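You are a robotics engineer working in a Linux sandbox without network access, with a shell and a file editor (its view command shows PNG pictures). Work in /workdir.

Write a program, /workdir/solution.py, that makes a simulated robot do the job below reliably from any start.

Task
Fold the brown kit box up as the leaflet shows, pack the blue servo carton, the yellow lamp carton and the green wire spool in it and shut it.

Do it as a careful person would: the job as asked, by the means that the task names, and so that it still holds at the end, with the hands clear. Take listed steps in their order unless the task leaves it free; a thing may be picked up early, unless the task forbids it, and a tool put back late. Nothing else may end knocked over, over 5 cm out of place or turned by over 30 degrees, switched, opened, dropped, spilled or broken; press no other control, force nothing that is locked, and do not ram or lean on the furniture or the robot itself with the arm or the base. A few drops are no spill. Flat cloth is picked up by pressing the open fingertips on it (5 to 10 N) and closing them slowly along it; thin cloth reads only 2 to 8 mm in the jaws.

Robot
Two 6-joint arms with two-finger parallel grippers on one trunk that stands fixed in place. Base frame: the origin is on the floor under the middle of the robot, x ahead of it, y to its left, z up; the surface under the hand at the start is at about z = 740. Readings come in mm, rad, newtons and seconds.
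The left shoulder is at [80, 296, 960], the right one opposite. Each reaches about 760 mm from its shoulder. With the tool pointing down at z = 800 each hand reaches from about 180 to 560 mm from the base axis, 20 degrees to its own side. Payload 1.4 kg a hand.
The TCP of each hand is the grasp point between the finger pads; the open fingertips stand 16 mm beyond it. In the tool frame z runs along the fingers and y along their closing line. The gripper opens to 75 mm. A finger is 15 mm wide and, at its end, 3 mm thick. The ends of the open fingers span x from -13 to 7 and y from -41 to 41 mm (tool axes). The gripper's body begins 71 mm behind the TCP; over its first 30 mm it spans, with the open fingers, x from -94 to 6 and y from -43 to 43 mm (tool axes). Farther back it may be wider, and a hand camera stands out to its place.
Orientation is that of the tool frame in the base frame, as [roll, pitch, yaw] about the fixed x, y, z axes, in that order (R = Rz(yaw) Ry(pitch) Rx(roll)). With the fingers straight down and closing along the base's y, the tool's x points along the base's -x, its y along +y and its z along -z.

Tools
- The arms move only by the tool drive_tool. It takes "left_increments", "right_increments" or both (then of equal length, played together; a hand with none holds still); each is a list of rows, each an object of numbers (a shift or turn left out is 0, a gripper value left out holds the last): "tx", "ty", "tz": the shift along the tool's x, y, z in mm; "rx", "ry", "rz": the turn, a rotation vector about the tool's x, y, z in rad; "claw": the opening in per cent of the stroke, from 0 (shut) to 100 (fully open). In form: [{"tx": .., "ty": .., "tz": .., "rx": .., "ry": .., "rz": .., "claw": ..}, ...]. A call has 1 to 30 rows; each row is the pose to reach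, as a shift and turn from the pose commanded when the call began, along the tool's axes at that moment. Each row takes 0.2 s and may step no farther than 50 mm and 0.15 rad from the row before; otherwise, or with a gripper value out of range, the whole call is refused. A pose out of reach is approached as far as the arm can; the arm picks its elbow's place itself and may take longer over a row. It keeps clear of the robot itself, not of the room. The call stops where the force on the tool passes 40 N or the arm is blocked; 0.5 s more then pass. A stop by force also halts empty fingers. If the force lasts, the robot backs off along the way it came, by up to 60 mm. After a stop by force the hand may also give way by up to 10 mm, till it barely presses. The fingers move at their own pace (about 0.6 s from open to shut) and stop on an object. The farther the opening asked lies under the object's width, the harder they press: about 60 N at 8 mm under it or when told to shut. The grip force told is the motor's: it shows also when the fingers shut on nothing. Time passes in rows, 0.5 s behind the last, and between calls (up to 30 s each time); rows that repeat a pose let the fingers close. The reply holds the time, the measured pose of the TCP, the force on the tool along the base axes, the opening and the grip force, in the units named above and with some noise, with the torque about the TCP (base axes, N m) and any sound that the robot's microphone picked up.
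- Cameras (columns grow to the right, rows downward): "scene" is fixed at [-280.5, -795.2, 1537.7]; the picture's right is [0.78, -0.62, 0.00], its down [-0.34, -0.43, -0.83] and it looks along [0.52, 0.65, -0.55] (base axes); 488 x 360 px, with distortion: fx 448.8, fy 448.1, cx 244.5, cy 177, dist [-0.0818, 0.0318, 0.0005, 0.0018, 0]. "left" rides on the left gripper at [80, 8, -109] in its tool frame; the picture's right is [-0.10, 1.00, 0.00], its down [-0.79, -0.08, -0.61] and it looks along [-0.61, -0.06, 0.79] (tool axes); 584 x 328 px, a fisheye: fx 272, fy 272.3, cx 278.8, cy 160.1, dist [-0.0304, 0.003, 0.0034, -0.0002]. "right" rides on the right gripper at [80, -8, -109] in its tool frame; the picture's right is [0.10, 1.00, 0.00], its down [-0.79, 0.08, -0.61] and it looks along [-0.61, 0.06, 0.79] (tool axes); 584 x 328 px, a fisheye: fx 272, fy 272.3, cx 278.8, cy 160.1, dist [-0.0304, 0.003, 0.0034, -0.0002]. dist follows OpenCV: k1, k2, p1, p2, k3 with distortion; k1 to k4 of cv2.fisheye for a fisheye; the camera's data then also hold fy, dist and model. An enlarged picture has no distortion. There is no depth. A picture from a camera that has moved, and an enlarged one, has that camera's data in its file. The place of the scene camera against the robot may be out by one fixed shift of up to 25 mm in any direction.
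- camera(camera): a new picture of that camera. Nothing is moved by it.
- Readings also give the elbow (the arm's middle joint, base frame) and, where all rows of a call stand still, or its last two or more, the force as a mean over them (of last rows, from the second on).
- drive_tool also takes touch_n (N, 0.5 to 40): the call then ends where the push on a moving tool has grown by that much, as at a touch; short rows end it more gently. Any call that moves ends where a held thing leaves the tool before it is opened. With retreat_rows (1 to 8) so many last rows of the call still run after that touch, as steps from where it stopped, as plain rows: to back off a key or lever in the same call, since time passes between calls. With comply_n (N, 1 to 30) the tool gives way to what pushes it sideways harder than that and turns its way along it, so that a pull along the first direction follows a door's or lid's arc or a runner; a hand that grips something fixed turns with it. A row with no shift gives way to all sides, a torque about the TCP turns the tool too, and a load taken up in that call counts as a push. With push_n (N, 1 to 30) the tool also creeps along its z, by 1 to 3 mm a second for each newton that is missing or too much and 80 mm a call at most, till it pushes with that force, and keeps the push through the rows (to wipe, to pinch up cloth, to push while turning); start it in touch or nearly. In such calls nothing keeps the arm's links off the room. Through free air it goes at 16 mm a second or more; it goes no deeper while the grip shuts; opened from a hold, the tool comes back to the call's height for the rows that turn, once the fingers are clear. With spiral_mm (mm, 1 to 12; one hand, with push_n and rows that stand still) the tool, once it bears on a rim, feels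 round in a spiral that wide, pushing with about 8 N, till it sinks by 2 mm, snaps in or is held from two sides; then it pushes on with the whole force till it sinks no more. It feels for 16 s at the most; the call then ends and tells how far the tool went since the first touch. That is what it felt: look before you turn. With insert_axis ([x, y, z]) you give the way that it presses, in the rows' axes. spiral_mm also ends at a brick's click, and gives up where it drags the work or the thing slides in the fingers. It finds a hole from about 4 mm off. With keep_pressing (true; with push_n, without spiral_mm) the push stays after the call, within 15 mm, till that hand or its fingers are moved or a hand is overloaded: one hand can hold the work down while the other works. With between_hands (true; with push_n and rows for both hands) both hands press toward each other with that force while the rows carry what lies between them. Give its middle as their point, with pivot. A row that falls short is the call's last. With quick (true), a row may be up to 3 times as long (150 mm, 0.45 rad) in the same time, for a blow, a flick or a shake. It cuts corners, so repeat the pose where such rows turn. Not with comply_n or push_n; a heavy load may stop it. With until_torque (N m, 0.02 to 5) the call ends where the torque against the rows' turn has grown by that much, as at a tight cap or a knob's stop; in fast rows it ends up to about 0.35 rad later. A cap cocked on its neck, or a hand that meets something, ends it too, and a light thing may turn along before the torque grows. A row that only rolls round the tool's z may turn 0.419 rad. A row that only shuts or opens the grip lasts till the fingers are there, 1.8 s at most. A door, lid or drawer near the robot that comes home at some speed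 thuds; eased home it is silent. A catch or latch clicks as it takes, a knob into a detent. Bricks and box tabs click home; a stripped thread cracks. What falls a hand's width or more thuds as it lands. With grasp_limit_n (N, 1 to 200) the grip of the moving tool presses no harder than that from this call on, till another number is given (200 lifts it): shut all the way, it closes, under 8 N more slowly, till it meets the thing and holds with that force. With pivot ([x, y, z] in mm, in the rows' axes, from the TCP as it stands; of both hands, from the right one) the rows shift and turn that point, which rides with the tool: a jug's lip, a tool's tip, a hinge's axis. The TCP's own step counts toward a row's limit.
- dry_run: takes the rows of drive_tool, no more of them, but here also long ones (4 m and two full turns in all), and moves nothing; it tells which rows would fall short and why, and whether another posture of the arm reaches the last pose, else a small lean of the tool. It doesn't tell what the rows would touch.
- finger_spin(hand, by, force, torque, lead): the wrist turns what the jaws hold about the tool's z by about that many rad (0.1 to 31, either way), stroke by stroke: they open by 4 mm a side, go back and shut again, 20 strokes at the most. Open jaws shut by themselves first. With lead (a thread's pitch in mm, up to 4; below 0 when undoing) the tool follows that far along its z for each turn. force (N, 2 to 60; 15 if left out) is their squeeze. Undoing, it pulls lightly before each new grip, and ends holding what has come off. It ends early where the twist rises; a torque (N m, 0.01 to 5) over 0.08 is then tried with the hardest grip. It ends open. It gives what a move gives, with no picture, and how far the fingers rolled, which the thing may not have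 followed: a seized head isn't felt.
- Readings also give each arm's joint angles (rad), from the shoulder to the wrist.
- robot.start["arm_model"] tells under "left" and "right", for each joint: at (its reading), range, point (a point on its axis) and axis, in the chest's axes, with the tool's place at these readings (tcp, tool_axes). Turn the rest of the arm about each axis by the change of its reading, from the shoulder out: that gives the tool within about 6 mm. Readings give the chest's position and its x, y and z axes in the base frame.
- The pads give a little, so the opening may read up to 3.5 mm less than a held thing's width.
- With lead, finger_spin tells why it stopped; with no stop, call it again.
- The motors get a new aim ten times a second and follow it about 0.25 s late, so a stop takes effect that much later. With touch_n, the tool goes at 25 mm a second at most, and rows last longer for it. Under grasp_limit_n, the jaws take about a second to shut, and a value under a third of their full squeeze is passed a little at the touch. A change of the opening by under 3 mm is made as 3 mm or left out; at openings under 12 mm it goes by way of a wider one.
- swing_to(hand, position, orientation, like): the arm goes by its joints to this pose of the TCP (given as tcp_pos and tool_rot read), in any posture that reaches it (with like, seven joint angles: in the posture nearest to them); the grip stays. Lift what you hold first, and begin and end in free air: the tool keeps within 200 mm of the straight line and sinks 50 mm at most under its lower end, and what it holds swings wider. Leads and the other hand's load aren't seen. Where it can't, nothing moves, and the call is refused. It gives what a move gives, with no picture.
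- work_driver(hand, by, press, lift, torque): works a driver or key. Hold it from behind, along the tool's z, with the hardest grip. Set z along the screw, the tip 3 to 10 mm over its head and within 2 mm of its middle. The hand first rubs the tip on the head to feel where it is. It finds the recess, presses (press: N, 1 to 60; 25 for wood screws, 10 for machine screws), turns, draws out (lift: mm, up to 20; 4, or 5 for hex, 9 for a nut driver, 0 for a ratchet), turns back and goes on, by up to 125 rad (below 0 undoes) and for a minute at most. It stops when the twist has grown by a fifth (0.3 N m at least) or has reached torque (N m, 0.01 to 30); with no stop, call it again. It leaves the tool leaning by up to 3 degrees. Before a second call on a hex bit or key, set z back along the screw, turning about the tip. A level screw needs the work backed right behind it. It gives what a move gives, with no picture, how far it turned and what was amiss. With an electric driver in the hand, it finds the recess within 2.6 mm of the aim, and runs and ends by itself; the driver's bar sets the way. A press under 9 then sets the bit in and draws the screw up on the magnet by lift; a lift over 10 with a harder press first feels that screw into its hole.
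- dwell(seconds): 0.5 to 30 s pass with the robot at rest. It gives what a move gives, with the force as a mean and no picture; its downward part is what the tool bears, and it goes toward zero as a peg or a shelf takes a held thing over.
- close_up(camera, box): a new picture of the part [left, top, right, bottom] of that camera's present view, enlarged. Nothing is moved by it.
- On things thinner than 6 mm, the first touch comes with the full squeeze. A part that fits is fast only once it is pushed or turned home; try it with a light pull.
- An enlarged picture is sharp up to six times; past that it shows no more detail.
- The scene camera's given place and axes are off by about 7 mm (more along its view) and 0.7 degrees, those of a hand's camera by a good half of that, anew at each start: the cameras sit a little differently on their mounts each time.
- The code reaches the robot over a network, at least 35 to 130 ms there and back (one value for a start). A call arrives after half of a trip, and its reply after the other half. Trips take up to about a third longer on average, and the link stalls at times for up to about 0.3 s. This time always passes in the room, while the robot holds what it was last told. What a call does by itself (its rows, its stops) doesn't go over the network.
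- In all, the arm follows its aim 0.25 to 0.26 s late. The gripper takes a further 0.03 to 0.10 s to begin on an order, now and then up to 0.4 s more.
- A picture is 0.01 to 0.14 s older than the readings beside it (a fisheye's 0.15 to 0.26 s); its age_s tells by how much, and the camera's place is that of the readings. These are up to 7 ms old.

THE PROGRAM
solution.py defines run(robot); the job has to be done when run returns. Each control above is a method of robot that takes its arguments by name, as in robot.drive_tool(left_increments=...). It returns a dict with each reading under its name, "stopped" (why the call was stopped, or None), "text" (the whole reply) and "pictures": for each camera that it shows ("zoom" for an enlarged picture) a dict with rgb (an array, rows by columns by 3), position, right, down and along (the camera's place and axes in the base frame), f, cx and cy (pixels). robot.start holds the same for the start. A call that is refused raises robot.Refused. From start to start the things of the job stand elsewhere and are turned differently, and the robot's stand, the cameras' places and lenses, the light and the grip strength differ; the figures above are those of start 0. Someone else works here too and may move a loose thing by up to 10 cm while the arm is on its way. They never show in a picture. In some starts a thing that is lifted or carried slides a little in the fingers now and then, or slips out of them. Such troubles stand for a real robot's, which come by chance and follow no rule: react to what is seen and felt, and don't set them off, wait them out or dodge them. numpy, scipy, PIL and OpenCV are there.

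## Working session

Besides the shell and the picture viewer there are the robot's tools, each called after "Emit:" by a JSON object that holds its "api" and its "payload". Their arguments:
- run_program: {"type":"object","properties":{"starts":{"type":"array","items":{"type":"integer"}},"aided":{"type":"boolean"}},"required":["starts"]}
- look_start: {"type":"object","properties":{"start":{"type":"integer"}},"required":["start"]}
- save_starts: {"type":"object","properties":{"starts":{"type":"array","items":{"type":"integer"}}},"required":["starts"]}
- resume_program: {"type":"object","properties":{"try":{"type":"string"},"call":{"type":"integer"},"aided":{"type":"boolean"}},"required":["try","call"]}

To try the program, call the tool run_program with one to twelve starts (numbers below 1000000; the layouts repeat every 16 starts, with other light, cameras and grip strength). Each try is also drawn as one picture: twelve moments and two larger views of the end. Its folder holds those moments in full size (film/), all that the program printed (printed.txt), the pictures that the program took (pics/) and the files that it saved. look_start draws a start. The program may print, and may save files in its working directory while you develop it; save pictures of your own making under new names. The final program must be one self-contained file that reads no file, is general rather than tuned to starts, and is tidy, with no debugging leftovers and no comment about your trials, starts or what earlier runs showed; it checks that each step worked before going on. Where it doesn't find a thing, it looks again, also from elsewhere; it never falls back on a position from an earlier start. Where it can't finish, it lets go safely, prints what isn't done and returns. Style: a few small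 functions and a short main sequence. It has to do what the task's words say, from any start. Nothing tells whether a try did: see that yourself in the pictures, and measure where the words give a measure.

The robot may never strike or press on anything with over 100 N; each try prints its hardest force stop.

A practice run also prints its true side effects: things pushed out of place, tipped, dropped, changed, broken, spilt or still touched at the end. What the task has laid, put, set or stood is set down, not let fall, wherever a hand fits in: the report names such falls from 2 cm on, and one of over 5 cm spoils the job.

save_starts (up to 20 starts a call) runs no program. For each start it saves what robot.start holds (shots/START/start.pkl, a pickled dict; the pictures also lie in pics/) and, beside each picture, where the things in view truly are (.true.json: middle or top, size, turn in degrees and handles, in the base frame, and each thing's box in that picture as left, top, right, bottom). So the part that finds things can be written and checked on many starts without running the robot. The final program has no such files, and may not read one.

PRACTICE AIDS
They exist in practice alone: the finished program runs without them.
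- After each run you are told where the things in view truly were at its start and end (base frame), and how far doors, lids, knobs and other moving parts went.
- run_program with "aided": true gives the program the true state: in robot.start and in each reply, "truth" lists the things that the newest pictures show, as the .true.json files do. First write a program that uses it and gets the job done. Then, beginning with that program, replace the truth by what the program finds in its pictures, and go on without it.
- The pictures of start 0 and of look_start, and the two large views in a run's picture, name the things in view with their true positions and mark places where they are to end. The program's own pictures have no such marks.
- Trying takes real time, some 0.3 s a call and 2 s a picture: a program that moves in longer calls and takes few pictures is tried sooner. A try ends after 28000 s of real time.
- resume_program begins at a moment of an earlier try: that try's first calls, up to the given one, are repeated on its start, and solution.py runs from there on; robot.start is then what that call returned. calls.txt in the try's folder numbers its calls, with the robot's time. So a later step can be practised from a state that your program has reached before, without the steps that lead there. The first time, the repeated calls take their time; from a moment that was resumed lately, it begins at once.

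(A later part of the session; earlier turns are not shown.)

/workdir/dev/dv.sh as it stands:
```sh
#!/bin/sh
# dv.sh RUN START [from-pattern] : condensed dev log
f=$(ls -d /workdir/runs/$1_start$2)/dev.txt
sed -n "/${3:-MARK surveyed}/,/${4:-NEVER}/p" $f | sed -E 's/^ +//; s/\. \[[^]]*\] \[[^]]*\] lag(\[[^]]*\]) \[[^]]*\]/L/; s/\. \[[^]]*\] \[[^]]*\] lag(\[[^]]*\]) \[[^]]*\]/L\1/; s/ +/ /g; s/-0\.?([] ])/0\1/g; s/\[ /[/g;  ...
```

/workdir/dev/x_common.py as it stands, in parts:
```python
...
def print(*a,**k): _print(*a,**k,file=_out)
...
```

```bash
cd /workdir/dev; cat p5_see.py
```

```text
# ---------------------------------------------------------------- views

def table_grey(rgb):
    """The colour cast of a camera, from the bright and dull parts of its picture."""
    pixels = rgb.reshape(-1, 3) + 1.0
    light = pixels.mean(1)
    grey = np.median(pixels[(light > np.median(light)) & (pixels[:, 0] < 1.35 * pixels[:, 2]) & (pixels.max(1) < 248)], 0)
    return grey / grey.mean()


def parts_with(mask, seeds):
    """The connected parts of a mask that hold a seed."""
    _, labels = cv2.connectedComponents(mask.astype(np.uint8))
    return np.isin(labels, labels[seeds & mask])


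SHELF_BALLS = np.c_[(*grid((120, 70, 10), np.arange(-405, 406, 27), 845, 50),)]


class Sight:
    """A camera at a pose, and the part of its picture that the shelf and the balls of the arms leave clear."""

    def __init__(self, picture, camera, arms):
        self.picture, self.camera = picture, camera
        self.clear = np.pad(np.ones(np.subtract(picture["rgb"].shape[:2], 8), np.uint8), 4)
        balls = np.vstack([arms, SHELF_BALLS])
        centres = apply(inv(camera), balls[:, :3])
        far = norm(centres, axis=1)
        circles = np.c_[project(picture, centres), 1.1 * picture["f"] * np.arcsin(np.minimum(balls[:, 3] / far, 1))]
        for x, y, radius in circles[(far > balls[:, 3] + 25) & (centres[:, 2] > 0.15 * far)].round().astype(int).tolist():
            cv2.circle(self.clear, (x, y), radius, 0, -1)

    def pixels(self, points):
        return project(self.picture, apply(inv(self.camera), points))

    def read(self, image, points):
        """The image's values at points in the room; zero where these do not show."""
        local = apply(inv(self.camera), points)
        x, y = np.moveaxis(np.clip(project(self.picture, local) + 0.5, 0, np.subtract(image.shape[::-1], 1)).astype(int), -1, 0)
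        return image[y, x] * self.clear[y, x] * (local[..., 2] > 0.5 * norm(local, axis=-1))

    def shows(self, points):
        return self.read(self.clear, points) > 0


class View(Sight):
    """A picture, sorted by colours."""

    def __init__(self, picture, camera, arms, grey):
        super().__init__(picture, camera, arms)
        red, green, blue = cv2.split(cv2.GaussianBlur((picture["rgb"] / grey).astype(np.float32), (0, 0), 0.7) + 3)
        self.light, self.warmth = (red + green + blue) / 3, red - blue
        warm, lush, lit = np.log(red / blue), np.log(green / red), self.light > 22
        yellowish = lit & (warm > 0.13) & (abs(red - green - 0.2 * self.warmth) < 0.15 * self.warmth + 1)
        self.colours = {"brown": lit & (warm > 0.17) & (lush < -0.24 * warm) & (lush > -0.55 * warm),
                        "yellow": parts_with(yellowish, (warm > 0.9) & (lush > -0.2 * warm)),
                        "blue": lit & (warm < -0.17) & (blue > 1.05 * green),
                        "green": lit & (lush > 0.24) & (green > 1.08 * blue),
                        "white": (self.light > 0.5 * np.percentile(self.light, 88)) & (abs(warm) < 0.17) & (lush < 0.045)}
        self.card = cv2.GaussianBlur(self.colours["brown"] - 1.0 * self.colours["white"], (0, 0), 1.5)


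def search(rig, score, around, spread, count):
    """The pose on the table that scores best, by trials spread about a pose and then ever closer round the best ones."""
    x = rig.random.uniform(-1, 1, (count, 3)) * spread
    for share in 1.5 / count ** (1 / 3) * 0.55 ** np.arange(7):
        best = x[np.argsort(-score(around @ level(*x.T)))[:30]]
        x = np.vstack([best, *(best + rig.random.normal(0, share, (15, *best.shape)) * spread)])
    return around @ level(*best[0])


def locate(rig, views, points, weights, around, spread):
    """Where a thing stands whose points of weight 1 are brown and those of weight -1 white; None if it does not show."""
    def score(poses):
        return sum(view.read(view.card, apply(poses, points)) for view in views) @ weights

    pose = search(rig, score, around, spread, int(np.clip(np.prod(spread) / 2000, 1000, 1.2e6 / len(points))))
    seen = sum(view.shows(apply(pose, points)) for view in views) @ abs(weights)
    return pose if seen > 0.2 * abs(weights).sum() and score(pose) > 0.45 * seen else None


# ---------------------------------------------------------------- seeing the box

def edge_samples():
    """Points along all the panels' outlines: the panel's number, the point and the outline's direction in its frame."""
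    rows = [(k, a + t * (b - a), unit(b - a)) for k, outline in enumerate(OUTLINES.values())
            for a, b in zip(outline, np.roll(outline, -1, 0)) for t in np.arange(3, norm(b - a) - 1, 6) / norm(b - a)]
    return map(np.array, zip(*rows))


def hangs_on(panel, crease):
    return panel is not None and (panel == crease or hangs_on(PANELS[panel][0], crease))


EDGE_PANEL, EDGE_POINT, EDGE_WAY = edge_samples()
HANGS_ON = np.array([[hangs_on(panel, crease) for crease in CREASES] for panel in PANELS])
STENCILS = np.array([cv2.fillPoly(np.zeros((220, 280), np.uint8), [(outline[:, :2] + 110).round().astype(int)], 1)
                     for outline in OUTLINES.values()])
POSE_DOUBT, CAMERA_DOUBT, UNSEEN = (3.0, 3.0, 1.0), (1.0, 1.0, 1.0, 0.3, 0.3, 0.3), 15.0


def surface(box, step):
    """Points spread over all the box's panels, in its own frame."""
    points = []
    for name, stencil in zip(PANELS, STENCILS):
        y, x = step * np.array(np.nonzero(stencil[5::step, 5::step])) - 105
        points.append(apply(inv(box.pose) @ box.frame(name), np.c_[x, y, 0 * x]))
    return np.vstack(points)


def locate_box(rig, views, box, spread):
    points = surface(box, 21)
    return locate(rig, views, points, np.ones(len(points)), box.pose, spread)


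def first_hit(frames, eye, points):
    """The panel that each ray from the eye through the points meets first, or -1, and how far behind its point."""
    local = inv(frames)
    origin, rays = apply(local, eye)[:, None], unit(points - eye) @ np.swapaxes(local[:, :3, :3], 1, 2)
    far = -origin[..., 2] / (rays[..., 2] + 1e-9)
    x, y = np.moveaxis(np.clip(origin[..., :2] + far[..., None] * rays[..., :2] + 110.5, 0, (279, 219)).astype(int), -1, 0)
    far = np.where((far > 0) & (STENCILS[np.arange(len(frames))[:, None], y, x] > 0), far, np.inf)
    return np.where(far.min(0) < np.inf, far.argmin(0), -1), far.min(0) - norm(points - eye, axis=-1)


def visible_edges(sight, box):
    """The box's edges that show: their panels, points, directions across them, a pixel's size there, whether card
    lies behind, and how far they shift with the box's pose, its creases and the camera's pose."""
    frames, eye = np.array([*box.frames.values()]), sight.camera[:3, 3]
    own = frames[EDGE_PANEL]
    points, along = ((own[:, :3, :3] @ v[..., None])[..., 0] for v in (EDGE_POINT, EDGE_WAY))
    normal, ray = own[:, :3, 2], points + own[:, :3, 3] - eye
    outward = np.cross(along, normal)
    points = eye + ray - CARD / 2 * normal * np.sign(dot(normal, ray) * dot(outward, ray))[:, None]
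    across, size = unit(np.cross(along, ray)), norm(ray, axis=1) / sight.picture["f"]
    across *= np.sign(dot(across, outward))[:, None]
    inner, depth = first_hit(frames, eye, points - across * (2.5 * size + CARD / 2 * abs(dot(across, normal)))[:, None])
    outer, behind = first_hit(frames, eye, points + across * (2.5 * size + 1)[:, None])
    contrast = (outer < 0) | (behind * abs(dot(unit(ray), frames[outer, :3, 2])) > 7)
    seen = ((inner == EDGE_PANEL) | (depth > 8)) & contrast & sight.shows(points) & (abs(dot(along, unit(ray))) < 0.93)
    points, across = points[seen], across[seen]

    def turning(pivots, axes):
        return np.radians(np.einsum("npk,pk->np", np.cross(points[:, None] - pivots, across[:, None]), axes))

    shift = np.c_[across @ box.pose[:3, :2], turning(box.pose[None, :3, 3], Z[None]),
                  turning(frames[1:, :3, 3], -frames[1:, :3, 1]) * HANGS_ON[EDGE_PANEL[seen]],
                  -across @ sight.camera[:3, :3], -turning(eye[None], sight.camera[:3, :3].T)]
    return EDGE_PANEL[seen], points, across, size[seen], outer[seen] >= 0, shift


def edge_noise(size, on_card):
    return 0.4 + size * (0.4 + 0.5 * on_card)


def edge_offsets(view, points, across, size, on_card, spread):
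    """How far across from each point the picture shows an edge, or nan; the spread tells how far off it may be."""
    reach = np.ceil(min(30, 2 + 2.5 * np.max(spread / size, initial=0)))
    steps = np.arange(-reach, reach + 0.1, 0.5) * size[:, None]
    pixels = view.pixels(points[:, None] + steps[..., None] * across[:, None])
    light, warmth = sample(view.light, pixels), sample(view.warmth, pixels)
    fall = np.where(on_card[:, None], abs(light[:, :-4] - light[:, 4:]), warmth[:, :-4] - warmth[:, 4:])
    a, b, c, steps = fall[:, :-2], fall[:, 1:-1], fall[:, 2:], steps[:, 3:-3]
    strength = b / (np.minimum(light[:, :-6], light[:, 6:]) + 10) / (1 + on_card[:, None])
    merit = (b >= a) * (b > c) * (strength > 0.055) * np.sqrt(strength.clip(0, 0.25)) * np.exp(-0.5 * (steps / spread[:, None]) ** 2)
    best = np.arange(len(points)), merit.argmax(1)
    offsets = steps[best] + size / 4 * ((a - c) / np.minimum(a - 2 * b + c, -1e-6))[best]
    return np.where(merit[best] > 0.01, offsets, np.nan)


class Fit(NamedTuple):
    """A box fitted to a picture, with the camera's pose, the covariance that is left, and each panel's edge points that match and miss."""
    box: Box
    camera: np.ndarray
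    covariance: np.ndarray
    matches: np.ndarray
    misses: np.ndarray

    @property
    def merit(self):
        return sum(self.matches - 0.6 * self.misses)

    def beats(self, count, ratio):
        return sum(self.matches) > max(count, ratio * sum(self.misses))

    @property
    def good(self):
        return self.beats(40, 1.2)


def fit_box(view, box, doubt, used=np.ones(len(PANELS), bool), shares=(0.7, 0.45, 0.25, 0.12, 0.06, 0.03, 0)):
    """Fit the box's pose, its creases and the camera's pose to the edges in a view. The doubt tells how far off
    each of them may be, in mm and degrees, and the shares how much of that each round searches."""
    view, camera, x = copy(view), view.camera, 0 * doubt
    for share in shares:
        view.camera, fitted = camera @ exp6(np.r_[x[-6:-3], np.radians(x[-3:])]), box.changed(x[:-6])
        panels, points, across, size, on_card, shift = visible_edges(view, fitted)
        noise, vague = edge_noise(size, on_card), share * norm(shift * doubt, axis=1)
        offsets = edge_offsets(view, points, across, size, on_card, np.hypot(vague, 2 * noise))
        wanted, step = np.nan_to_num(offsets), 0 * x
        for scale in (1, 0.5, 0.3, 0.3):
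            weights = (np.isfinite(offsets) & used[panels]) / (np.hypot(noise, scale * vague) ** 2 + (wanted - shift @ step) ** 2) / 3
            information = shift.T @ (weights[:, None] * shift) + np.diag(doubt ** -2.0)
            step = np.linalg.solve(information, shift.T @ (weights * wanted) - x / doubt ** 2)
        x = x + step
    matched = abs(offsets - shift @ step) < 1.2 * noise
    return Fit(box.changed(x[:-6]), camera @ exp6(np.r_[x[-6:-3], np.radians(x[-3:])]), inv(information),
               *(np.bincount(panels[some], minlength=len(PANELS)) for some in (matched, ~matched)))


def doubts(rig):
    """How far off the box's pose, its creases and a camera's pose may be. While a crease is in doubt, so is the pose."""
    creases = np.maximum([rig.doubt[name] * (name not in rig.locked) for name in CREASES], 1.0)
    return np.r_[np.array(POSE_DOUBT) * (3 if creases.max() > 10 else 1), creases, CAMERA_DOUBT]


def agreement(view, box):
    """How well the box's edges lie on those of the picture."""
    _, points, across, size, on_card, _ = visible_edges(view, box)
    near = 1.5 * edge_noise(size, on_card)
    return np.where(abs(edge_offsets(view, points, across, size, on_card, near)) < near, 1, -0.6).sum()


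def best_fit(view, box, doubt):
    """Fit the box; a crease that may be far off is first left out of it, then tried at all its angles."""
    view, vague, angles = copy(view), doubt[3:-6] > 10, np.arange(-54, 109, 3.0)
    first = fit_box(view, box, doubt, ~HANGS_ON[:, vague].any(1))
    if not vague.any():
        return first
    view.camera, found = first.camera, first.box
    for name in np.array(CREASES)[vague]:
        scores = [agreement(view, found.folded({name: angle})) - min(abs(angle - box.angles[name]) / 5, 5) for angle in angles]
        found = found.folded({name: angles[np.argmax(scores)]})
    return max(fit_box(view, found, doubt, shares=(0.3, 0.15, 0.07, 0.03, 0)), fit_box(view, box, doubt), key=lambda fit: fit.merit)


def make_out(rig, view, box, slack=1):
    """The best fit of a box to a view, where it was or else where it has got to; the slack widens the doubt of its pose."""
    fit = best_fit(view, box, np.r_[slack * doubts(rig)[:3], doubts(rig)[3:]])
    for enough, spread in ((4, (120, 120, 40)), (1, (200, 200, 120))):
        pose = None if fit.beats(40, enough) else locate_box(rig, [view], box, spread)
        moved = fit if pose is None else best_fit(view, box.at(pose), np.r_[9, 9, 3, doubts(rig)[3:]])
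        fit = moved if moved.beats(40, 1.5) and moved.merit > fit.merit + 15 else fit
    return fit


def doubts_left(rig, fit):
    """How far off each crease may still be after a fit."""
    amiss = (fit.misses > 1.5 * fit.matches + 4)[1:]
    unproven = (doubts(rig)[3:-6] > 10) & (fit.matches @ HANGS_ON < np.maximum(8, 1.5 * fit.misses @ HANGS_ON))
    return dict(zip(CREASES, np.where(amiss | unproven, UNSEEN, np.sqrt(np.diag(fit.covariance)[3:-6]))))


def observe(hand):
    """Look from where the hand is and correct what is known of the box, if the view shows it well; gives the fit."""
    rig, view = hand.rig, hand.view()
    fit = make_out(rig, view, rig.box)
    log_view(hand, view, fit)
    if fit.good:
        rig.doubt = doubts_left(rig, fit)
        rig.box = fit.box.folded({name: rig.box.angles[name] for name in CREASES if rig.doubt[name] > 10} | rig.locked)
        rig.things |= {item: rig.things[item]._replace(pose=rig.box.pose @ pose) for item, pose in rig.packed.items()}
    return fit


def unmoved(hand):
    """Look whether the box still stands where it did; someone may have moved it."""
    planned, fit = hand.rig.box.pose, observe(hand)
    off = log6(inv(planned) @ hand.rig.box.pose)
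    return norm(off[:2]) < 15 and abs(off[5]) < 0.09 and sum(fit.misses) < 1.2 * sum(fit.matches) + 25


def confirm(hand):
    if not unmoved(hand):
        raise Trouble("the box is not where it was")


def information(sight, box):
    """How much a view would tell of the box's pose, its creases and the camera's pose."""
    *_, size, on_card, shift = visible_edges(sight, box)
    shift = shift / (edge_noise(size, on_card) * (2 + on_card))[:, None]
    return shift.T @ shift


def viewpoints(hand, targets, near, far, margin):
    """Free poses from which the hand's camera looks at one of the targets, and their joint angles."""
    random, count = hand.rig.random, 1200
    targets = random.choice(targets, count)
    turns = rot(random.normal(size=(count, 3)), random.uniform(0, 35, count)) @ hand.pointing(targets, *random.uniform((-15, -120), (55, 120), (count, 2)).T)[:, :3, :3]
    poses = frame(targets, turns) @ frame(-apply(hand.mount, np.outer(random.uniform(near, far, count), (0, -0.28, 0.96))))
    q, room = hand.chain.solve(poses)
    poses = poses[(room > 0.15) & (q[:, 2] < 2.4)]
    poses = poses[np.minimum(hand.clearance(poses, hand.width, hand.rig.box), gap(hand.chain.balls(poses, hand.width), hand.other.balls()) - 25) > margin]
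    return poses, hand.chain.solve(poses)[0]


def face(hand, names, elsewhere):
    """Go where the box's pose and the named creases show best, if wanted away from where the hand is."""
    rig, chosen = hand.rig, [0, 1, 2, *(3 + CREASES.index(name) for name in names)]

    def doubt_left(pose):
        left = np.diag(inv(information(hand.sight(pose), rig.box) + np.diag(doubts(rig) ** -2.0)))
        return left[chosen].sum() ** 0.5

    poses, q = viewpoints(hand, [apply(rig.box.frame(name), np.mean(BOUNDS[name], 0)) for name in ("base", *names)], 190, 340, 25)
    way = abs(q - hand.chain.solve(hand.goal)[0]).max(-1)
    options = [(doubt_left(poses[n]) + 0.4 * way[n], n) for n in np.flatnonzero(way > 0.3 * elsewhere)[:50]]
    if options:
        hand.travel(poses[min(options)[1]])


def inspect(hand, *names):
    """Look at the box from the best places until its pose and the named creases are known well."""
    rig = hand.rig
    for attempt in range(6):
        if attempt:
            hand = hand.other if attempt % 2 == 0 else hand
            hand.other.park()
            rig.doubt.update({name: UNSEEN + 4 * attempt for name in names if rig.doubt[name] > 7})
        face(hand, names, attempt > 0)
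        if observe(hand).good and all(rig.doubt[name] < 4.5 + 0.5 * attempt for name in names):
            return
    raise Trouble("the box cannot be made out")


def tell_apart(hand, *states):
    """Which of these sets of angles the box shows best, looking from several places if that is not plain."""
    rig, merits = hand.rig, np.zeros(len(states))
    rig.doubt = {name: 6 if name in states[0] else 3 for name in CREASES}
    for attempt in range(4):
        face(hand, [*states[0]][:3], attempt > 0)
        view = hand.view()
        fits = [make_out(rig, view, rig.box.folded(state), 3) for state in states]
        log_view(hand, view, max(fits, key=lambda fit: fit.merit))
        merits += [fit.merit for fit in fits]
        print('  apart', merits)
        if merits.max() - np.sort(merits)[-2] > 40:
            break
    rig.box = fits[merits.argmax()].box
    return states[merits.argmax()]


def review(hand, angles):
    """Note the angles that a move should have left, and look how they are."""
    rig = hand.rig
    rig.box = rig.box.folded(angles | rig.locked)
    rig.doubt = {name: UNSEEN if name in angles else max(rig.doubt[name], 3) for name in CREASES}
    inspect(hand, *angles)
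```

```bash
cd /workdir/dev; ./dv.sh 072 14 | cut -c1-200 | grep -v '^see[0-9]* nothing' | awk '/SLIDE/{print; exit} {print}' | tail -42; python3 -c "
import json
for s in (14,30):
    import glob
    print(s, glob.glob('/workdir/shots/%d/*'%s))
"
```

```text
PRY right side
plan (446,81,162) -inf None
plan (446,81,162) -inf None
TROUBLE the work is out of reach
see24 l t183 150/7 (446,81,162) T (446,89,163) 
PRY left side
plan (446,81,162) 0.18 right
see25 r t191 112/9 (447,82,163) T (446,89,163)  ;along -58.0 lean 36 side 1 tilt 42 ;. squeezed w68 
SAYS 202.8 stopped in row 8 (right hand): the arm was blocked (hand on something outside); the commanded pose is now the measured one ;. tilted w35 stopped in row 8 (right hand): 
see26 r t210 121/7 (446,79,162) rbe2 ls0 T (444,89,162) 
PRY left side
plan (446,79,162) 0.21 right
see27 r t214 109/9 (446,81,162) T (444,89,162)  ;along -58.0 lean 36 side 1 tilt 42 ;. squeezed w67 
SAYS 227.6 stopped in row 8 (right hand): the arm was blocked (hand on something outside); the commanded pose is now the measured one ;. tilted stopped in row 8 (right hand): 
see28 r t236 101/2 (441,80,162) ls1 T (441,86,162) 
PRY left side
plan (441,80,162) 0.29 right
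see29 r t240 108/11 (444,80,162) T (441,86,162)  ;along -58.0 lean 36 side 1 tilt 42 ;. squeezed w68 
SAYS 251.0 stopped in row 8 (right hand): the arm was blocked (hand on something outside); the commanded pose is now the measured one ;. tilted w38 stopped in row 8 (right hand): 
see30 r t258 120/3 (441,78,161) ls2 T (440,85,161) 
PRY left side
plan (441,78,161) 0.33 right
see31 r t263 110/9 (443,78,161) T (440,85,161)  ;along -58.0 lean 36 side 1 tilt 42 ;. squeezed w68 
SAYS 274.2 stopped in row 8 (right hand): the arm was blocked (hand on something outside); the commanded pose is now the measured one ;. tilted w37 stopped in row 8 (right hand): ls19
see32 r t281 121/4 (437,78,161) ls19 T (436,85,161) 
PRY left side
plan (437,78,161) 0.34 right
see33 r t285 102/6 (437,80,161) T (436,85,161)  ;along -58.0 lean 36 side 1 tilt 42 ;. squeezed w67 
SAYS 297.3 stopped in row 8 (right hand): the arm was blocked (hand on something outside); the commanded pose is now the measured one ;. tilted w38 stopped in row 8 (right hand): ls29
see34 r t306 116/19 (418,85,161) rs-3 T (416,92,160) | amiss rs
PRY left side
plan (418,85,161) 0.41 right
see35 r t312 114/7 (419,85,160) T (416,92,160)  ;along -58.0 lean 30 side 1 tilt 42 ;. squeezed w67 
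SAYS 324.8 stopped in row 8 (right hand): the arm was blocked (hand on something outside); the commanded pose is now the measured one ;. tilted w36 stopped in row 8 (right hand): ls64
see36 r t332 119/6 (400,90,159) T (398,97,159) 
TURN left side
plan (400,90,159) 0.16 right
see37 r t338 101/7 (401,89,159) T (398,97,159)  ;. pinched left side [28.4 -42.7 -3.3] [0.19, -0.64, -0.75] w3 ls73 ;. carried w3 ls75
see38 r t352 121/7 (400,92,159) T (398,99,158) 
PUSH left side 155
plan (400,92,159) -inf None way [[386.0, -59.0, 149.0]]
SLIDE [-13. -151. -10.] left side right 0.43
14 ['/workdir/shots/14/start.pkl', '/workdir/shots/14/pics']
30 []
```

Emit:
{"api": "look_start", "payload": {"start": 14}}

```text
clock: 0.0
left_tcp_pos: [371.0, 355.5, 951.8]
left_tool_rot: [3.136, 0.002, 3.133]
left_force: [0.4, 0.3, -0.2]
left_torque: [-0.03, -0.02, -0.02]
left_gripper_width: 75.1
left_gripper_force: 0.1
left_joint angles: [-0.152, 0.337, 0.0, 1.543, 1.26, 1.576, -0.161]
left_elbow: [166.0, 316.0, 1208.9]
right_tcp_pos: [270.7, -9.5, 950.3]
right_tool_rot: [-3.119, -0.01, -3.14]
right_force: [-0.1, -0.7, -0.1]
right_torque: [-0.01, 0.01, -0.02]
right_gripper_width: 75.1
right_gripper_force: 0.1
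right_joint angles: [0.853, 0.471, 0.0, 1.36, 1.333, 1.578, 0.852]
right_elbow: [151.9, -194.0, 1194.9]
chest position: [0.1, -0.1, 960.1]
chest axes: [[1.0, -0.0002, 0.0], [0.0002, 1.0, 0.0], [0.0, 0.0, 1.0]]
pictures: runs/073_start14/pics/000_scene.png, runs/073_start14/pics/000_right.png, runs/073_start14/pics/000_left.png
```

View /workdir/runs/073_start14/pics/000_scene.png

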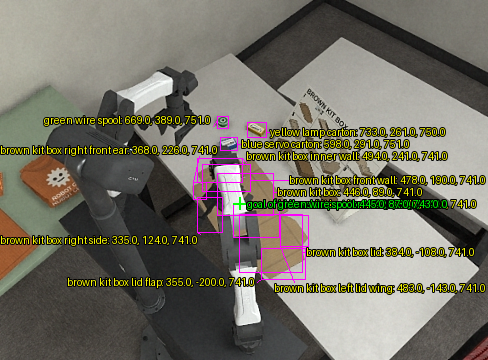

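```bash
cd /workdir/dev; grep -h "^edge" ../runs/07[12]_start*/dev.txt | tr '\n' ' '; echo; grep "^edge" ../runs/072_start{14,30,20}/dev.txt; cat t40.py; python3 t40.py 072_start30:1,4,8,11
```

```text
edge (258,0,352) edge (315,0,350) edge (238,0,357) edge (209,0,351) edge (239,0,314) edge (297,0,351) edge (255,0,350) edge (215,0,350) edge (232,0,308) edge (165,0,351) edge (263,0,351) edge (310,0,351) edge (263,0,350) edge (224,0,314) edge (297,0,351) edge (263,0,351) edge (261,0,351) edge (165,0,351) edge (240,0,314) edge (297,0,350) edge (255,0,350) edge (166,0,352) edge (165,0,350) 
../runs/072_start14/dev.txt:edge (297,0,351)
../runs/072_start30/dev.txt:edge (297,0,350)
import pickle,sys,cv2,numpy as np
def ims(run,idx):
    L=pickle.load(open(f'/workdir/runs/{run}/log.pkl','rb'))
    out=[]
    for i in idx:
        e=L[i]; im=cv2.imdecode(e['pic']['rgb'],1)[...,::-1].copy()
        cv2.putText(im,f'{run} {i}',(5,20),0,.6,(0,0,255),2); out.append(im)
    return out
if __name__=='__main__':
    I=[]
    for a in sys.argv[1:]:
        r,i=a.split(':'); I+=ims(r,[int(k) for k in i.split(',')])
    while len(I)%2: I.append(I[0]*0)
    cv2.imwrite('/workdir/v/a.png',np.vstack([np.hstack(I[k:k+2]) for k in range(0,len(I),2)]))
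```

View /workdir/v/a.png

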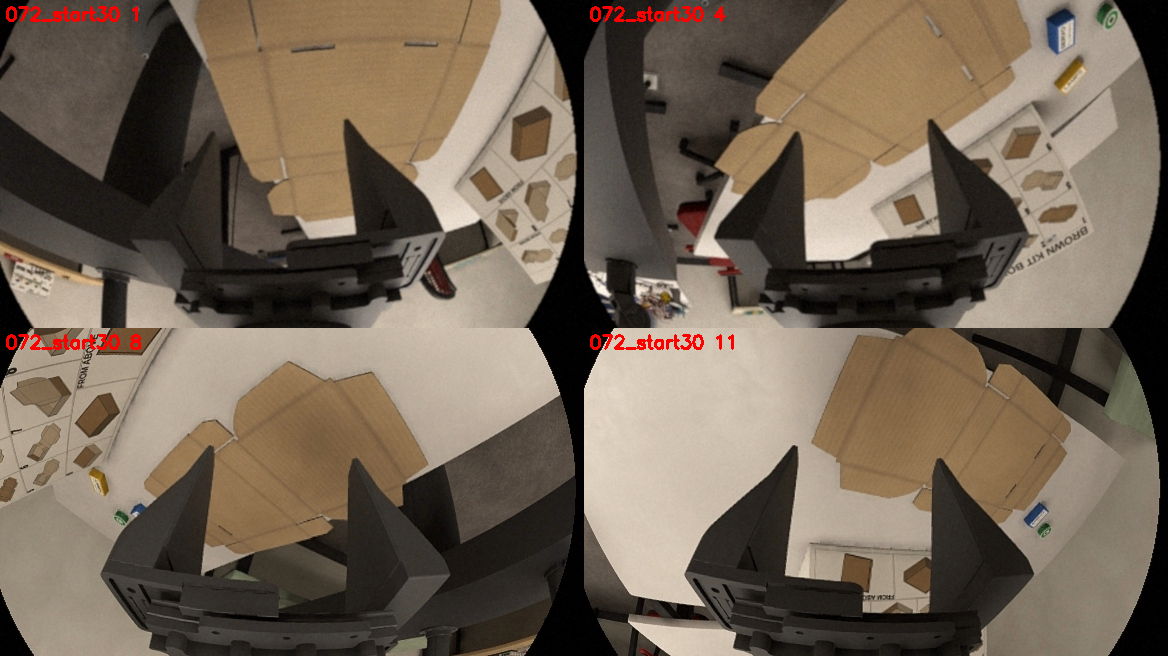

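```bash
cd /workdir/dev; cat sim.py | head -90; cat t52.py; cat mk.sh; cat ed.py
```

```text
"""kinematic dry run of the whole job on a layout"""
from top import *
import time,traceback
LEAF[4]=level(429,-334,215,740); LEAF[13]=level(296,-399,213,740)
def setup(i):
    rig=world(i); rig.edge=LEAF[i]@level(0,-388,90) if i!=13 else level(237,0,312,740); rig.robot.r['text']='click'
    for h in rig.hands: h.mount=h.mount
    return rig
def observe(hand): hand.rig.doubt=dict.fromkeys(CREASES,1.); return Fit(0,0,0,np.array([100]),np.array([0]))
def look_for(h,n):
    r=h.rig
    if r.locked and leeway(r,n,r.things[n].pose)>0: r.packed[n]=inv(r.box.pose)@r.things[n].pose
    return True
S.tell_apart=lambda h,*s:(setattr(h.rig,'box',h.rig.box.folded(s[0])),setattr(h.rig,'clicks',2),s[0])[2]
S.observe=observe; S.inspect=lambda h,*n:observe(h); S.look_for=look_for; S.find_item=lambda rig,n,*v:rig.things[n]; Hand.view=lambda h:None; S.log_view=lambda *a:None; S.mark=lambda rig,tag:OUT.append(f'MARK {tag} t{rig.robot.t:.0f} cpu{time.process_time()-T0[0]:.0f}'); S.trace=lambda *a:None
op=Hand.opening; HELD=[None]
def opening(h):
    w=op(h)
    if w<1 and hasattr(h,'goal'):
        for n in ITEMS:
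            if n in h.rig.things and norm(h.rig.things[n].pose[:3,3]-h.goal[:3,3])<45: HELD[0]=n
        if HELD[0]: return ITEMS[HELD[0]][1]
    elif w>1: HELD[0]=None
    return w
Hand.opening=opening
def review(h,a):
    a={k:min(v,31) if k in SIDES and h.rig.box.angles[k]<32 and v<45 else v for k,v in a.items()}
    if set(a)==set(SIDES): a={}
    h.rig.box=h.rig.box.folded(a|h.rig.locked)
S.review=review
OUT=[]; T0=[0]
S.print=lambda *a,**k:OUT.append(' '.join(map(str,a)))
def brief():
    s=''
    for l in OUT:
        w=l.split()
        if w[0] in('PRY','PUSH','TURN','ROLL','RAISE','TWIST','SHUT','SEAT','SQUEEZE'): s+=' '+w[0][:2]+''.join(x[0] for x in w[1:] if not x.isdigit())
        elif w[0]=='plan': s+=':'+('X' if w[2]=='-inf' else '%.1f%s'%(float(w[2]),w[3][0]))+('' if w[-1]=='None' else '>'+str([int(v) for v in eval(l.split('way ')[1])[-1]]).replace(' ',''))
        elif w[0]=='SLIDE': s+='~'
        elif w[0]=='TRANSFER': s+=f' T{w[1][0]}{w[4]}'
        elif w[0] in('TROUBLE','FAIL'): s+=' !'+l[:70]+'!'
        elif w[0]=='MARK' and w[1]=='end': s+=' '+l
    return s
if __name__=='__main__':
  for i in map(int,sys.argv[1:]):
    OUT.clear(); T0[0]=time.process_time(); rig=setup(i%16); rig.random=np.random.default_rng(i//16); ims=[]
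    try:
        for step in (fold_sides,fold_front,fold_lid,fill,shut): step(rig); ims.append(drig(rig,i))
    except Trouble as e: OUT.append(f'FAIL {e}')
    except Exception: traceback.print_exc()
    S.mark(rig,'end'); open(f'sim_{i}.txt','w').write('\n'.join(OUT)); print(i,brief(),flush=True); pickle.dump(ims+[drig(rig,i)],open(f'sim_{i}.pkl','wb'))
from top import *
class R(Fake):
    def dwell(s,**k): return s.start
rig=load_state(R(1),sys.argv[1])
for hand in rig.hands:
    B=hand.balls(); D=distances(FURNITURE.values(),B[:,:3])-B[:,3:]
    print(hand.side,hand.goal[:3].round(2).tolist(),hand.chain.solve(hand.goal))
    for k,name in enumerate(FURNITURE):
        j=D[:-3,k].argmin()
        if D[j,k]<80: print(hand.side,name,j,B[j].round(),D[j,k].round())
    if hand.side=='left': print(B[10:].round().astype(int).tolist())
#!/bin/sh
cd /workdir/dev; cat p1_geom.py p2_cam.py p3_box.py p4_hand.py p5_see.py p5_survey.py p6_fold.py p7_lid.py p8_pack.py p9_main.py > lib2.py; cat lib2.py x_common.py $1 > ../solution.py; python3 -m py_compile ../solution.py
def sub(f,*pairs):
    s=open(f).read()
    for a,b in pairs:
        assert a in s,(f,a)
        s=s.replace(a,b)
    open(f,'w').write(s)
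def cut(f,start,end,new=''):
    s=open(f).read(); i=s.index(start); j=s.index(end,i) if end else len(s)
    open(f,'w').write(s[:i]+new+s[j:])
```

```bash
cd /workdir/dev; ./dv.sh 072 10 | cut -c1-190 | grep -v '^see[0-9]* nothing' | awk '/MARK sides/{f=1} f{print}' | grep -v '^L ' | head -90
```

```text
MARK sides 352.3 (387,-73,136) rs88 rfe-43 rbe-42 ls93 lfe-42 lbe-41
PUSH left back ear
plan (387,-73,136) -0.17 right
see32 l t360 166/9 (387,-71,136) T (389,-73,137)  ;hold left [19.1 -50. 3.6] [-0.3, 0.17, -0.94]
see33 r t366 158/10 (386,-71,137) T (389,-73,137)  ;work right [[0.43, 0.9, 0.03], [0.28, -0.1, -0.96], [-133.17, 92.72, 57.03]]
see34 r t395 130/2 (387,-72,136) ls85 lbe86 T (389,-73,137) 
PUSH right front ear
plan (387,-72,136) 0.63 left
see35 r t406 123/3 (387,-72,137) T (389,-73,137)  ;hold right [-52.4 51.8 2.6] [-0.09, -0.15, -0.98]
see36 l t413 127/3 (387,-74,137) T (389,-73,137)  ;work left [[-0.4, 0.84, 0.36], [-0.15, 0.33, -0.93], [143.65, -83.51, 54.81]]
see37 l t444 175/3 (386,-73,136) rs83 rfe97 T (389,-73,137) 
PUSH right back ear
plan (386,-73,136) -inf None way [[373.0, -80.0, 207.0]]
SLIDE [-6. -3. 35.] right side left 0.94
see38 l t462 109/39 (388,-73,136) T (389,-73,137) | amiss lf ;. pinched right side [10. -0.4 -1.3] [-0.1, 0.01, -0.99] w2  ;. carried w2 
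see39 l t475 156/10 (384,-75,171) lf4 T (384,-77,171) lf0 
SLIDE [-10. -5. 35.] right side right 0.89
see40 r t488 104/8 (383,-77,171) T (384,-77,171)  ;. pinched right side [9.7 -25. -0.4] [0.01, -0.0, -1.0] w2 rs91 ;. carried w2 rs92
see41 r t500 116/18 (369,-83,206) rs92 T (370,-84,206) 
plan (369,-83,206) 0.05 right
see42 l t514 132/10 (368,-84,206) T (370,-84,206)  ;hold left [-33.7 -56.1 3.1] [0.08, 0.15, -0.99]
see43 r t521 107/4 (368,-82,206) T (370,-84,206)  ;work right [[0.12, -0.9, 0.43], [-0.22, -0.45, -0.87], [150.17, 76.77, 57.88]]
see44 r t550 168/10 (366,-83,206) rs82 rbe94 T (370,-84,206) 
PUSH left front ear
plan (366,-83,206) -0.35 left way [[359.0, -59.0, 207.0]]
SLIDE [-7. 24. 0.] left side right 0.9
see45 r t570 131/30 (367,-83,206) T (370,-84,206)  ;. pinched left side [8.9 -0.3 0.4] [0.01, -0.04, -1.0] w2 ls89 ;. carried w2 ls88
see46 r t581 121/7 (359,-63,206) ls89 T (362,-65,207) 
plan (359,-63,206) 0.15 left
see47 r t589 141/14 (360,-65,206) T (362,-65,207)  ;hold right [-7.8 20.8 2.9] [-0.17, -0.29, -0.94]
see48 l t596 156/12 (359,-65,206) T (362,-65,207)  ;work left [[0.66, -0.75, -0.01], [0.38, 0.35, -0.86], [-144.08, -93.41, 44.22]]
see49 l t625 84/6 (357,-65,206) ls82 T (362,-65,207) 
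PRY inner wall
plan (357,-65,206) -inf None way [[413.0, -93.0, 180.0]]
SLIDE [56. -28. -27.] right side left 0.77
see50 l t637 131/12 (358,-64,206) T (362,-65,207)  ;. pinched right side [9.4 34.1 -3.2] [-0.07, 0.25, -0.97] w2  ;. carried w2 rs86
see51 l t649 197/22 (412,-91,180) T (413,-93,180) 
plan (412,-91,180) 0.71 right
see52 r t661 114/3 (411,-92,180) T (413,-93,180)  ;along 13.33333333333333 lean -18 side -1 tilt 42 ;. squeezed w68  ;. tilted w50 wt13 iw-1
see53 r t677 251/12 (409,-101,180) wt10 T (412,-102,181) 
PRY inner wall
plan (409,-101,180) 0.74 right
see54 r t680 115/1 (410,-102,180) T (412,-102,181)  ;along 0.0 lean -18 side -1 tilt 42 ;. squeezed w68 wt13 iw-1 ;. tilted w52 wt51 iw10
see55 r t699 89/12 (408,-119,181) lfe87 T (410,-119,181) 
PRY inner wall
plan (408,-119,181) 0.81 right
see56 r t704 116/5 (408,-118,181) T (410,-119,181)  ;along 6.666666666666665 lean -12 side -1 tilt 42 ;. squeezed w69 wt23 ;. tilted w49 wt70 iw12
see57 r t721 210/10 (408,-136,181) wt32 lfe83 T (409,-137,182) 
PUSH left front ear
plan (408,-136,181) 0.34 left
see58 r t729 166/42 (407,-137,181) T (409,-137,182) | amiss b ;hold right [29. 57.9 2.8] [-0.09, -0.15, -0.98]
see59 l t738 85/6 (405,-137,181) T (409,-137,182)  ;work left [[0.87, 0.5, 0.0], [-0.25, 0.43, -0.87], [-55.93, -111.92, 50.04]]
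see60 l t760 129/3 (404,-138,181) ls80 lfe94 T (409,-137,182) 
PUSH left side 95
plan (404,-138,181) -0.04 right
see61 l t769 135/9 (406,-137,181) T (409,-137,182)  ;hold left [38. -31.8 3.3] [-0.18, 0.3, -0.94]
see62 r t782 109/9 (406,-136,181) T (409,-137,182) | amiss rs ;work right [[-0.0, -0.98, 0.17], [-0.0, -0.17, -0.98], [-124.97, 1.79, 49.71]]
see63 r t803 116/6 (407,-136,181) ls93 T (409,-137,182) 
MARK pried 805.8 (407,-136,181) wt31 rs86 rfe94 rbe93 ls93 lfe94 lbe86
ROLL
plan (407,-136,181) -0.0 left
see64 r t844 122/15 (407,-138,181) T (409,-137,182)  ;hold right [-35.1 38.3 3.1] [-0.18, -0.29, -0.94]
see65 l t852 130/35 (405,-138,181) T (409,-137,182) | amiss l ;work left [[0.99, 0.09, -0.1], [-0.14, 0.66, -0.74], [11.29, -206.89, 27.39]]
see66 l t906 237/70 (406,-145,183) fw13 iw21 rfe95 ls91 lfe93 T (409,-145,184) fw6 wt90 iw1 | amiss iw l
apart [136. 130. 145.8 136.8 195.]
see67 l t912 214/22 (406,-146,183) wt56 iw31 T (409,-145,184) fw6 wt90 iw1 
PUSH right side 95
plan (406,-146,183) -0.71 right way [[410.0, -60.0, 155.0]]
SLIDE [4. 85. -28.] left side right 0.94
see68 r t933 149/29 (409,-145,183) T (409,-145,184) fw6 wt90 iw1 | amiss iw ;. pinched left side [10.3 -55.8 2.6] [0.01, -0.01, -1.0] w2 fw6 wt90 iw1 ;. carried w2 fw6 wt90 iw1
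see69 r t947 114/25 (421,-67,155) iw40 rs82 rfe99 ls96 T (417,-63,156) fw6 wt90 iw1 rs86 ls90 
plan (421,-67,155) 0.33 left
see70 r t955 201/29 (415,-63,156) ls91 T (417,-63,156) wt90 iw1  ;hold right [-51.7 53.7 2.6] [0.08, 0.15, -0.99]
see71 l t964 83/8 (415,-63,155) T (417,-63,156) wt90 iw1  ;work left [[-0.0, 1.0, 0.0], [-0.34, 0.0, -0.94], [119.87, 1.0, 55.5]]
see72 l t977 131/15 (414,-64,156) T (417,-63,156) wt90 iw1 
MARK pried 978.9 (414,-64,156) fw7 wt61 iw33 rs90 rfe97 rbe95 ls91 lfe93 lbe87
ROLL
plan (414,-64,156) -0.38 left way [[399.0, -66.0, 166.0]]
SLIDE [-16. -2. 10.] right side right 0.95
see73 r t1017 109/23 (414,-63,155) T (417,-63,156) wt90 iw1  ;. pinched right side [8.6 -7.8 -2.6] [-0.02, 0.04, -1.0] w2 wt90 iw1 ;. carried w2 wt90 iw1 rs89
see74 r t1028 123/7 (401,-66,165) lfe96 T (402,-65,166) wt90 iw1 
plan (401,-66,165) -0.02 left
see75 r t1044 192/9 (401,-64,165) T (402,-65,166) wt90 iw1  ;hold right [37.1 30.1 2.7] [-0.09, -0.15, -0.98]
see76 l t1051 108/29 (399,-63,166) T (402,-65,166) wt90 iw1  ;work left [[1.0, -0.0, -0.0], [-0.0, 0.67, -0.74], [-14.0, -206.44, 26.88]]
see77 l t1109 94/53 (397,-66,164) fw17 iw17 rfe94 T (402,-67,165) fw9 wt93 iw12 lfe94 | amiss fw iw
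apart [24.6 23.4 28.4 25.6 62.2]
see78 l t1116 193/42 (398,-68,164) fw16 iw20 rfe95 lfe83 T (402,-67,165) fw9 wt93 iw12 lfe94 
apart [151.4 147. 154.8 160. 230.]
see79 l t1122 133/15 (399,-66,164) fw21 wt49 T (402,-67,165) fw9 wt93 iw12 lfe94 | amiss fw
PUSH left front ear
```

```bash
cd /workdir/dev; awk '/^ROLL/{n++} n==1' ../runs/072_start10/dev.txt | head -48 | cut -c1-150; cat an50.py
```

```text
ROLL
  plan (407,-136,181) -0.0 left way None
    see64 r t844 122/15 (407,-138,181)  | true (409,-137,182)  
  hold right [-35.1  38.3   3.1] [-0.18, -0.29, -0.94]
    see65 l t852 130/35 (405,-138,181)  | true (409,-137,182)  | amiss l
  work left [[0.99, 0.09, -0.1], [-0.14, 0.66, -0.74], [11.29, -206.89, 27.39]]
     . [0. 0. 0.] [0. 0. 0.] lag[ 1.4  1.  -0.3] [-0. -0.  0.]   
     . [0. 0. 0.] [ 0.   0.3 -0.2] lag[1.  0.9 0.2] [-0.7  1.   0.6]   
     . [0. 0. 0.] [ 0.1  0.4 -0.2] lag[ 2.4 -1.1 -1.2] [-0.1  0.2  0.3]   
     . [-0.   1.5  0.7] [ 0.3  0.3 -0.2] lag[ 2.4 -2.8 -3.5] [ 0.4 -1.4  0.3]   fw4 wt47
     . [0. 2. 1.] [ 0.4  0.  -0.4] lag[2.6 0.4 3.5] [ 0.5 -1.2  0.4]   fw15 wt50
     . [0. 2. 1.] [ 0.8 -0.6  0.5] lag[1.7 2.3 1.1] [ 0.5 -1.2  0.4] w25  fw30 wt56 iw6
     . [-0.   1.5  0. ] [ 0.9 -0.2  0.5] lag[-0.2 -0.2 -5.4] [ 0.3 -0.7  0.3] w50  fw34 wt75 iw10
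     . [-0.   1.5 -1.8] [ 0.6  0.7 -0.6] lag[-0.4 14.1  2. ] [ 0.3 -1.   0.2] w47  fw28 wt90 iw9
     . [-0.   1.5 -1.8] [-0.2  5.1 -2.7] lag[-1.  15.   8.1] [ 0.5 -0.9  0.3] w47  fw20 wt100 iw8
     . [ 0.   2.  -2.5] [-0.5  5.5 -2.4] lag[-2.4 24.8 24.6] [-0.2  0.1  0.7] w44  fw5 wt121 iw6
     . [ 0.   3.5 -3. ] [-0.5  5.8 -1.4] lag[-4.4 31.6 31.8] [0.1 0.5 0.5] w42  wt130 iw6
     . [-0.  5. -4.] [-0.5  5.9 -0.7] lag[-6.  33.7 31.7] [-0.5  2.1  0.4] w42  wt133
     . [ 0.  4. -6.] [-0.6  6.  -0.4] lag[-6.6 35.3 31.6] [-0.9  3.   0.2] w40  wt136
     . [-0.   2.5 -7. ] [-0.6  6.  -0.4] lag[-6.6 36.1 29.8] [-1.1  3.2  0.3] w40  wt143
     . [-0.   1.5 -8. ] [0. 0. 0.] lag[-4.8 32.3 25. ] [-0.8  1.6  0.3] w39  wt152
     . [-0.   1.5 -8. ] [0.1 2.5 0.8] lag[-5.8 33.9 24.9] [-0.7  1.4  0.1] w39  wt152
     . [ 0.  0. -9.] [0.1 5.3 1.2] lag[-7.2 17.9 18.3] [-0.4  1.  -0.1] w37  wt158 iw6 rfe100 lfe102
     . [ 0.  0. -9.] [0.1 5.8 3. ] lag[-6.6 11.6 16. ] [-0.3  0.6 -0.2] w37  wt158 iw7 rfe100 lfe102
     . [-0. -1. -9.] [0.1 5.9 4.7] lag[ -4.2 -11.4   3.8] [-0.4  1.  -0.1] w37  fw8 wt154 iw6 rfe108 lfe112
     . [-0. -1. -9.] [-0.1  4.7  5.8] lag[ -2.1 -12.6   1.9] [-0.2  1.3 -0.2] w37  fw8 wt153 iw6 rfe107 ls90 lfe110
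     . [ 0.  0. -9.] [-0.2  3.6  6.7] lag[  1.4 -20.1  -1.1] [-0.3  1.3 -0.2] w32  fw8 wt90 rfe96 ls89
     . [ 0.  0. -9.] [-0.2  2.1  7.4] lag[  3.3 -14.    0.2] [-0.4  1.4  0.2] w32  fw8 wt90 rfe96 ls89
     . [ 0.  0. -9.] [0.  1.1 8. ] lag[ 2.5 -6.7  0.9] [-0.2  1.5  0.1] w25  fw8 wt90 rfe96 ls89
     . [ 0.  0. -9.] [0.2 0.6 8.4] lag[ 0.4 -2.8  3.3] [-0.2  1.5  0.1] w25  fw8 wt90 rfe96 ls89
     . [ 0.  0. -6.] [0.3 0.3 9. ] lag[  4.7  -5.1 -11.1] [-0.2  1.7  0. ] w17  fw8 wt90 rfe96 ls89
     . [ 0.  0. -6.] [0.3 0.3 7.5] lag[ 3.4 -3.7 -9.5] [-0.2  1.7  0. ] w17  fw8 wt90 rfe96 ls89
     . squeezed   fw8 wt90 rfe96 ls89
     . eased 13   wt90 rfe96 ls89
     . eased 10   wt90 rfe96 ls89
     . eased 8   wt90 rfe96 ls89
     . eased 6   wt90 rfe96 ls89
    see66 l t906 237/70 (406,-145,183) fw13 iw21 rfe95 ls91 lfe93 | true (409,-145,184) fw6 wt90 iw1 | amiss iw l
  apart [136.  130.  145.8 136.8 195. ]
    see67 l t912 214/22 (406,-146,183) wt56 iw31 | true (409,-145,184) fw6 wt90 iw1 
PUSH right side 95
  plan (406,-146,183) -0.71 right way [[410.0, -60.0, 155.0]]
SLIDE [  4.  85. -28.] left side right 0.94
    see68 r t933 149/29 (409,-145,183)  | true (409,-145,184) fw6 wt90 iw1 | amiss iw
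     . pinched left side [ 10.3 -55.8   2.6] [0.01, -0.01, -1.0] w2  fw6 wt90 iw1
     . carried w2  fw6 wt90 iw1
    see69 r t947 114/25 (421,-67,155) iw40 rs82 rfe99 ls96 | true (417,-63,156) fw6 wt90 iw1 rs86 ls90 
  plan (421,-67,155) 0.33 left way None
import re,sys,glob
def rolls(run):
    txt=open(f'/workdir/runs/{run}/dev.txt').read()
    for m in re.finditer(r'^ROLL\n(.*?)(?=^(?:SEAT|TROUBLE|PUSH|ROLL|MARK|PRY))(.*)',txt,re.S|re.M): pass
    parts=txt.split('\nROLL\n')[1:]
    for p in parts:
        L=[];work='';end=''
        for l in p.split('\n'):
            if l.startswith(('SEAT','TROUBLE','PUSH','MARK','PRY')): end=l; break
            if l.startswith('  work'): work=l
            if 'lag[' in l: L.append(l)
        yield work,L,end
def vec(s): return [float(x) for x in s.split()]
if __name__=='__main__':
  for run in sys.argv[1:]:
    for work,L,end in rolls(run):
        if not L: continue
        print(run,work[7:75],end[:30]); s=''; prev=None; rows=[]
        for l in L:
            f,e,lag,_=re.findall(r'\[([^\]]*)\]',l)[:4]; f=vec(f); e=vec(e); lag=vec(lag)
            g=lambda k,d='':(re.search(r'\b'+k+r'(-?\d+)',l) or [0,d])[1]
            t=f"{g('fw','0')}/{g('wt','~')}/{g('iw','0')}e{g('rfe')},{g('lfe')}({lag[1]:.0f},{lag[2]:.0f})"
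            if prev==tuple(f): rows[-1]=t
            else: rows.append(t)
            prev=tuple(f)
        print('    ',' '.join(rows[3:]))
```

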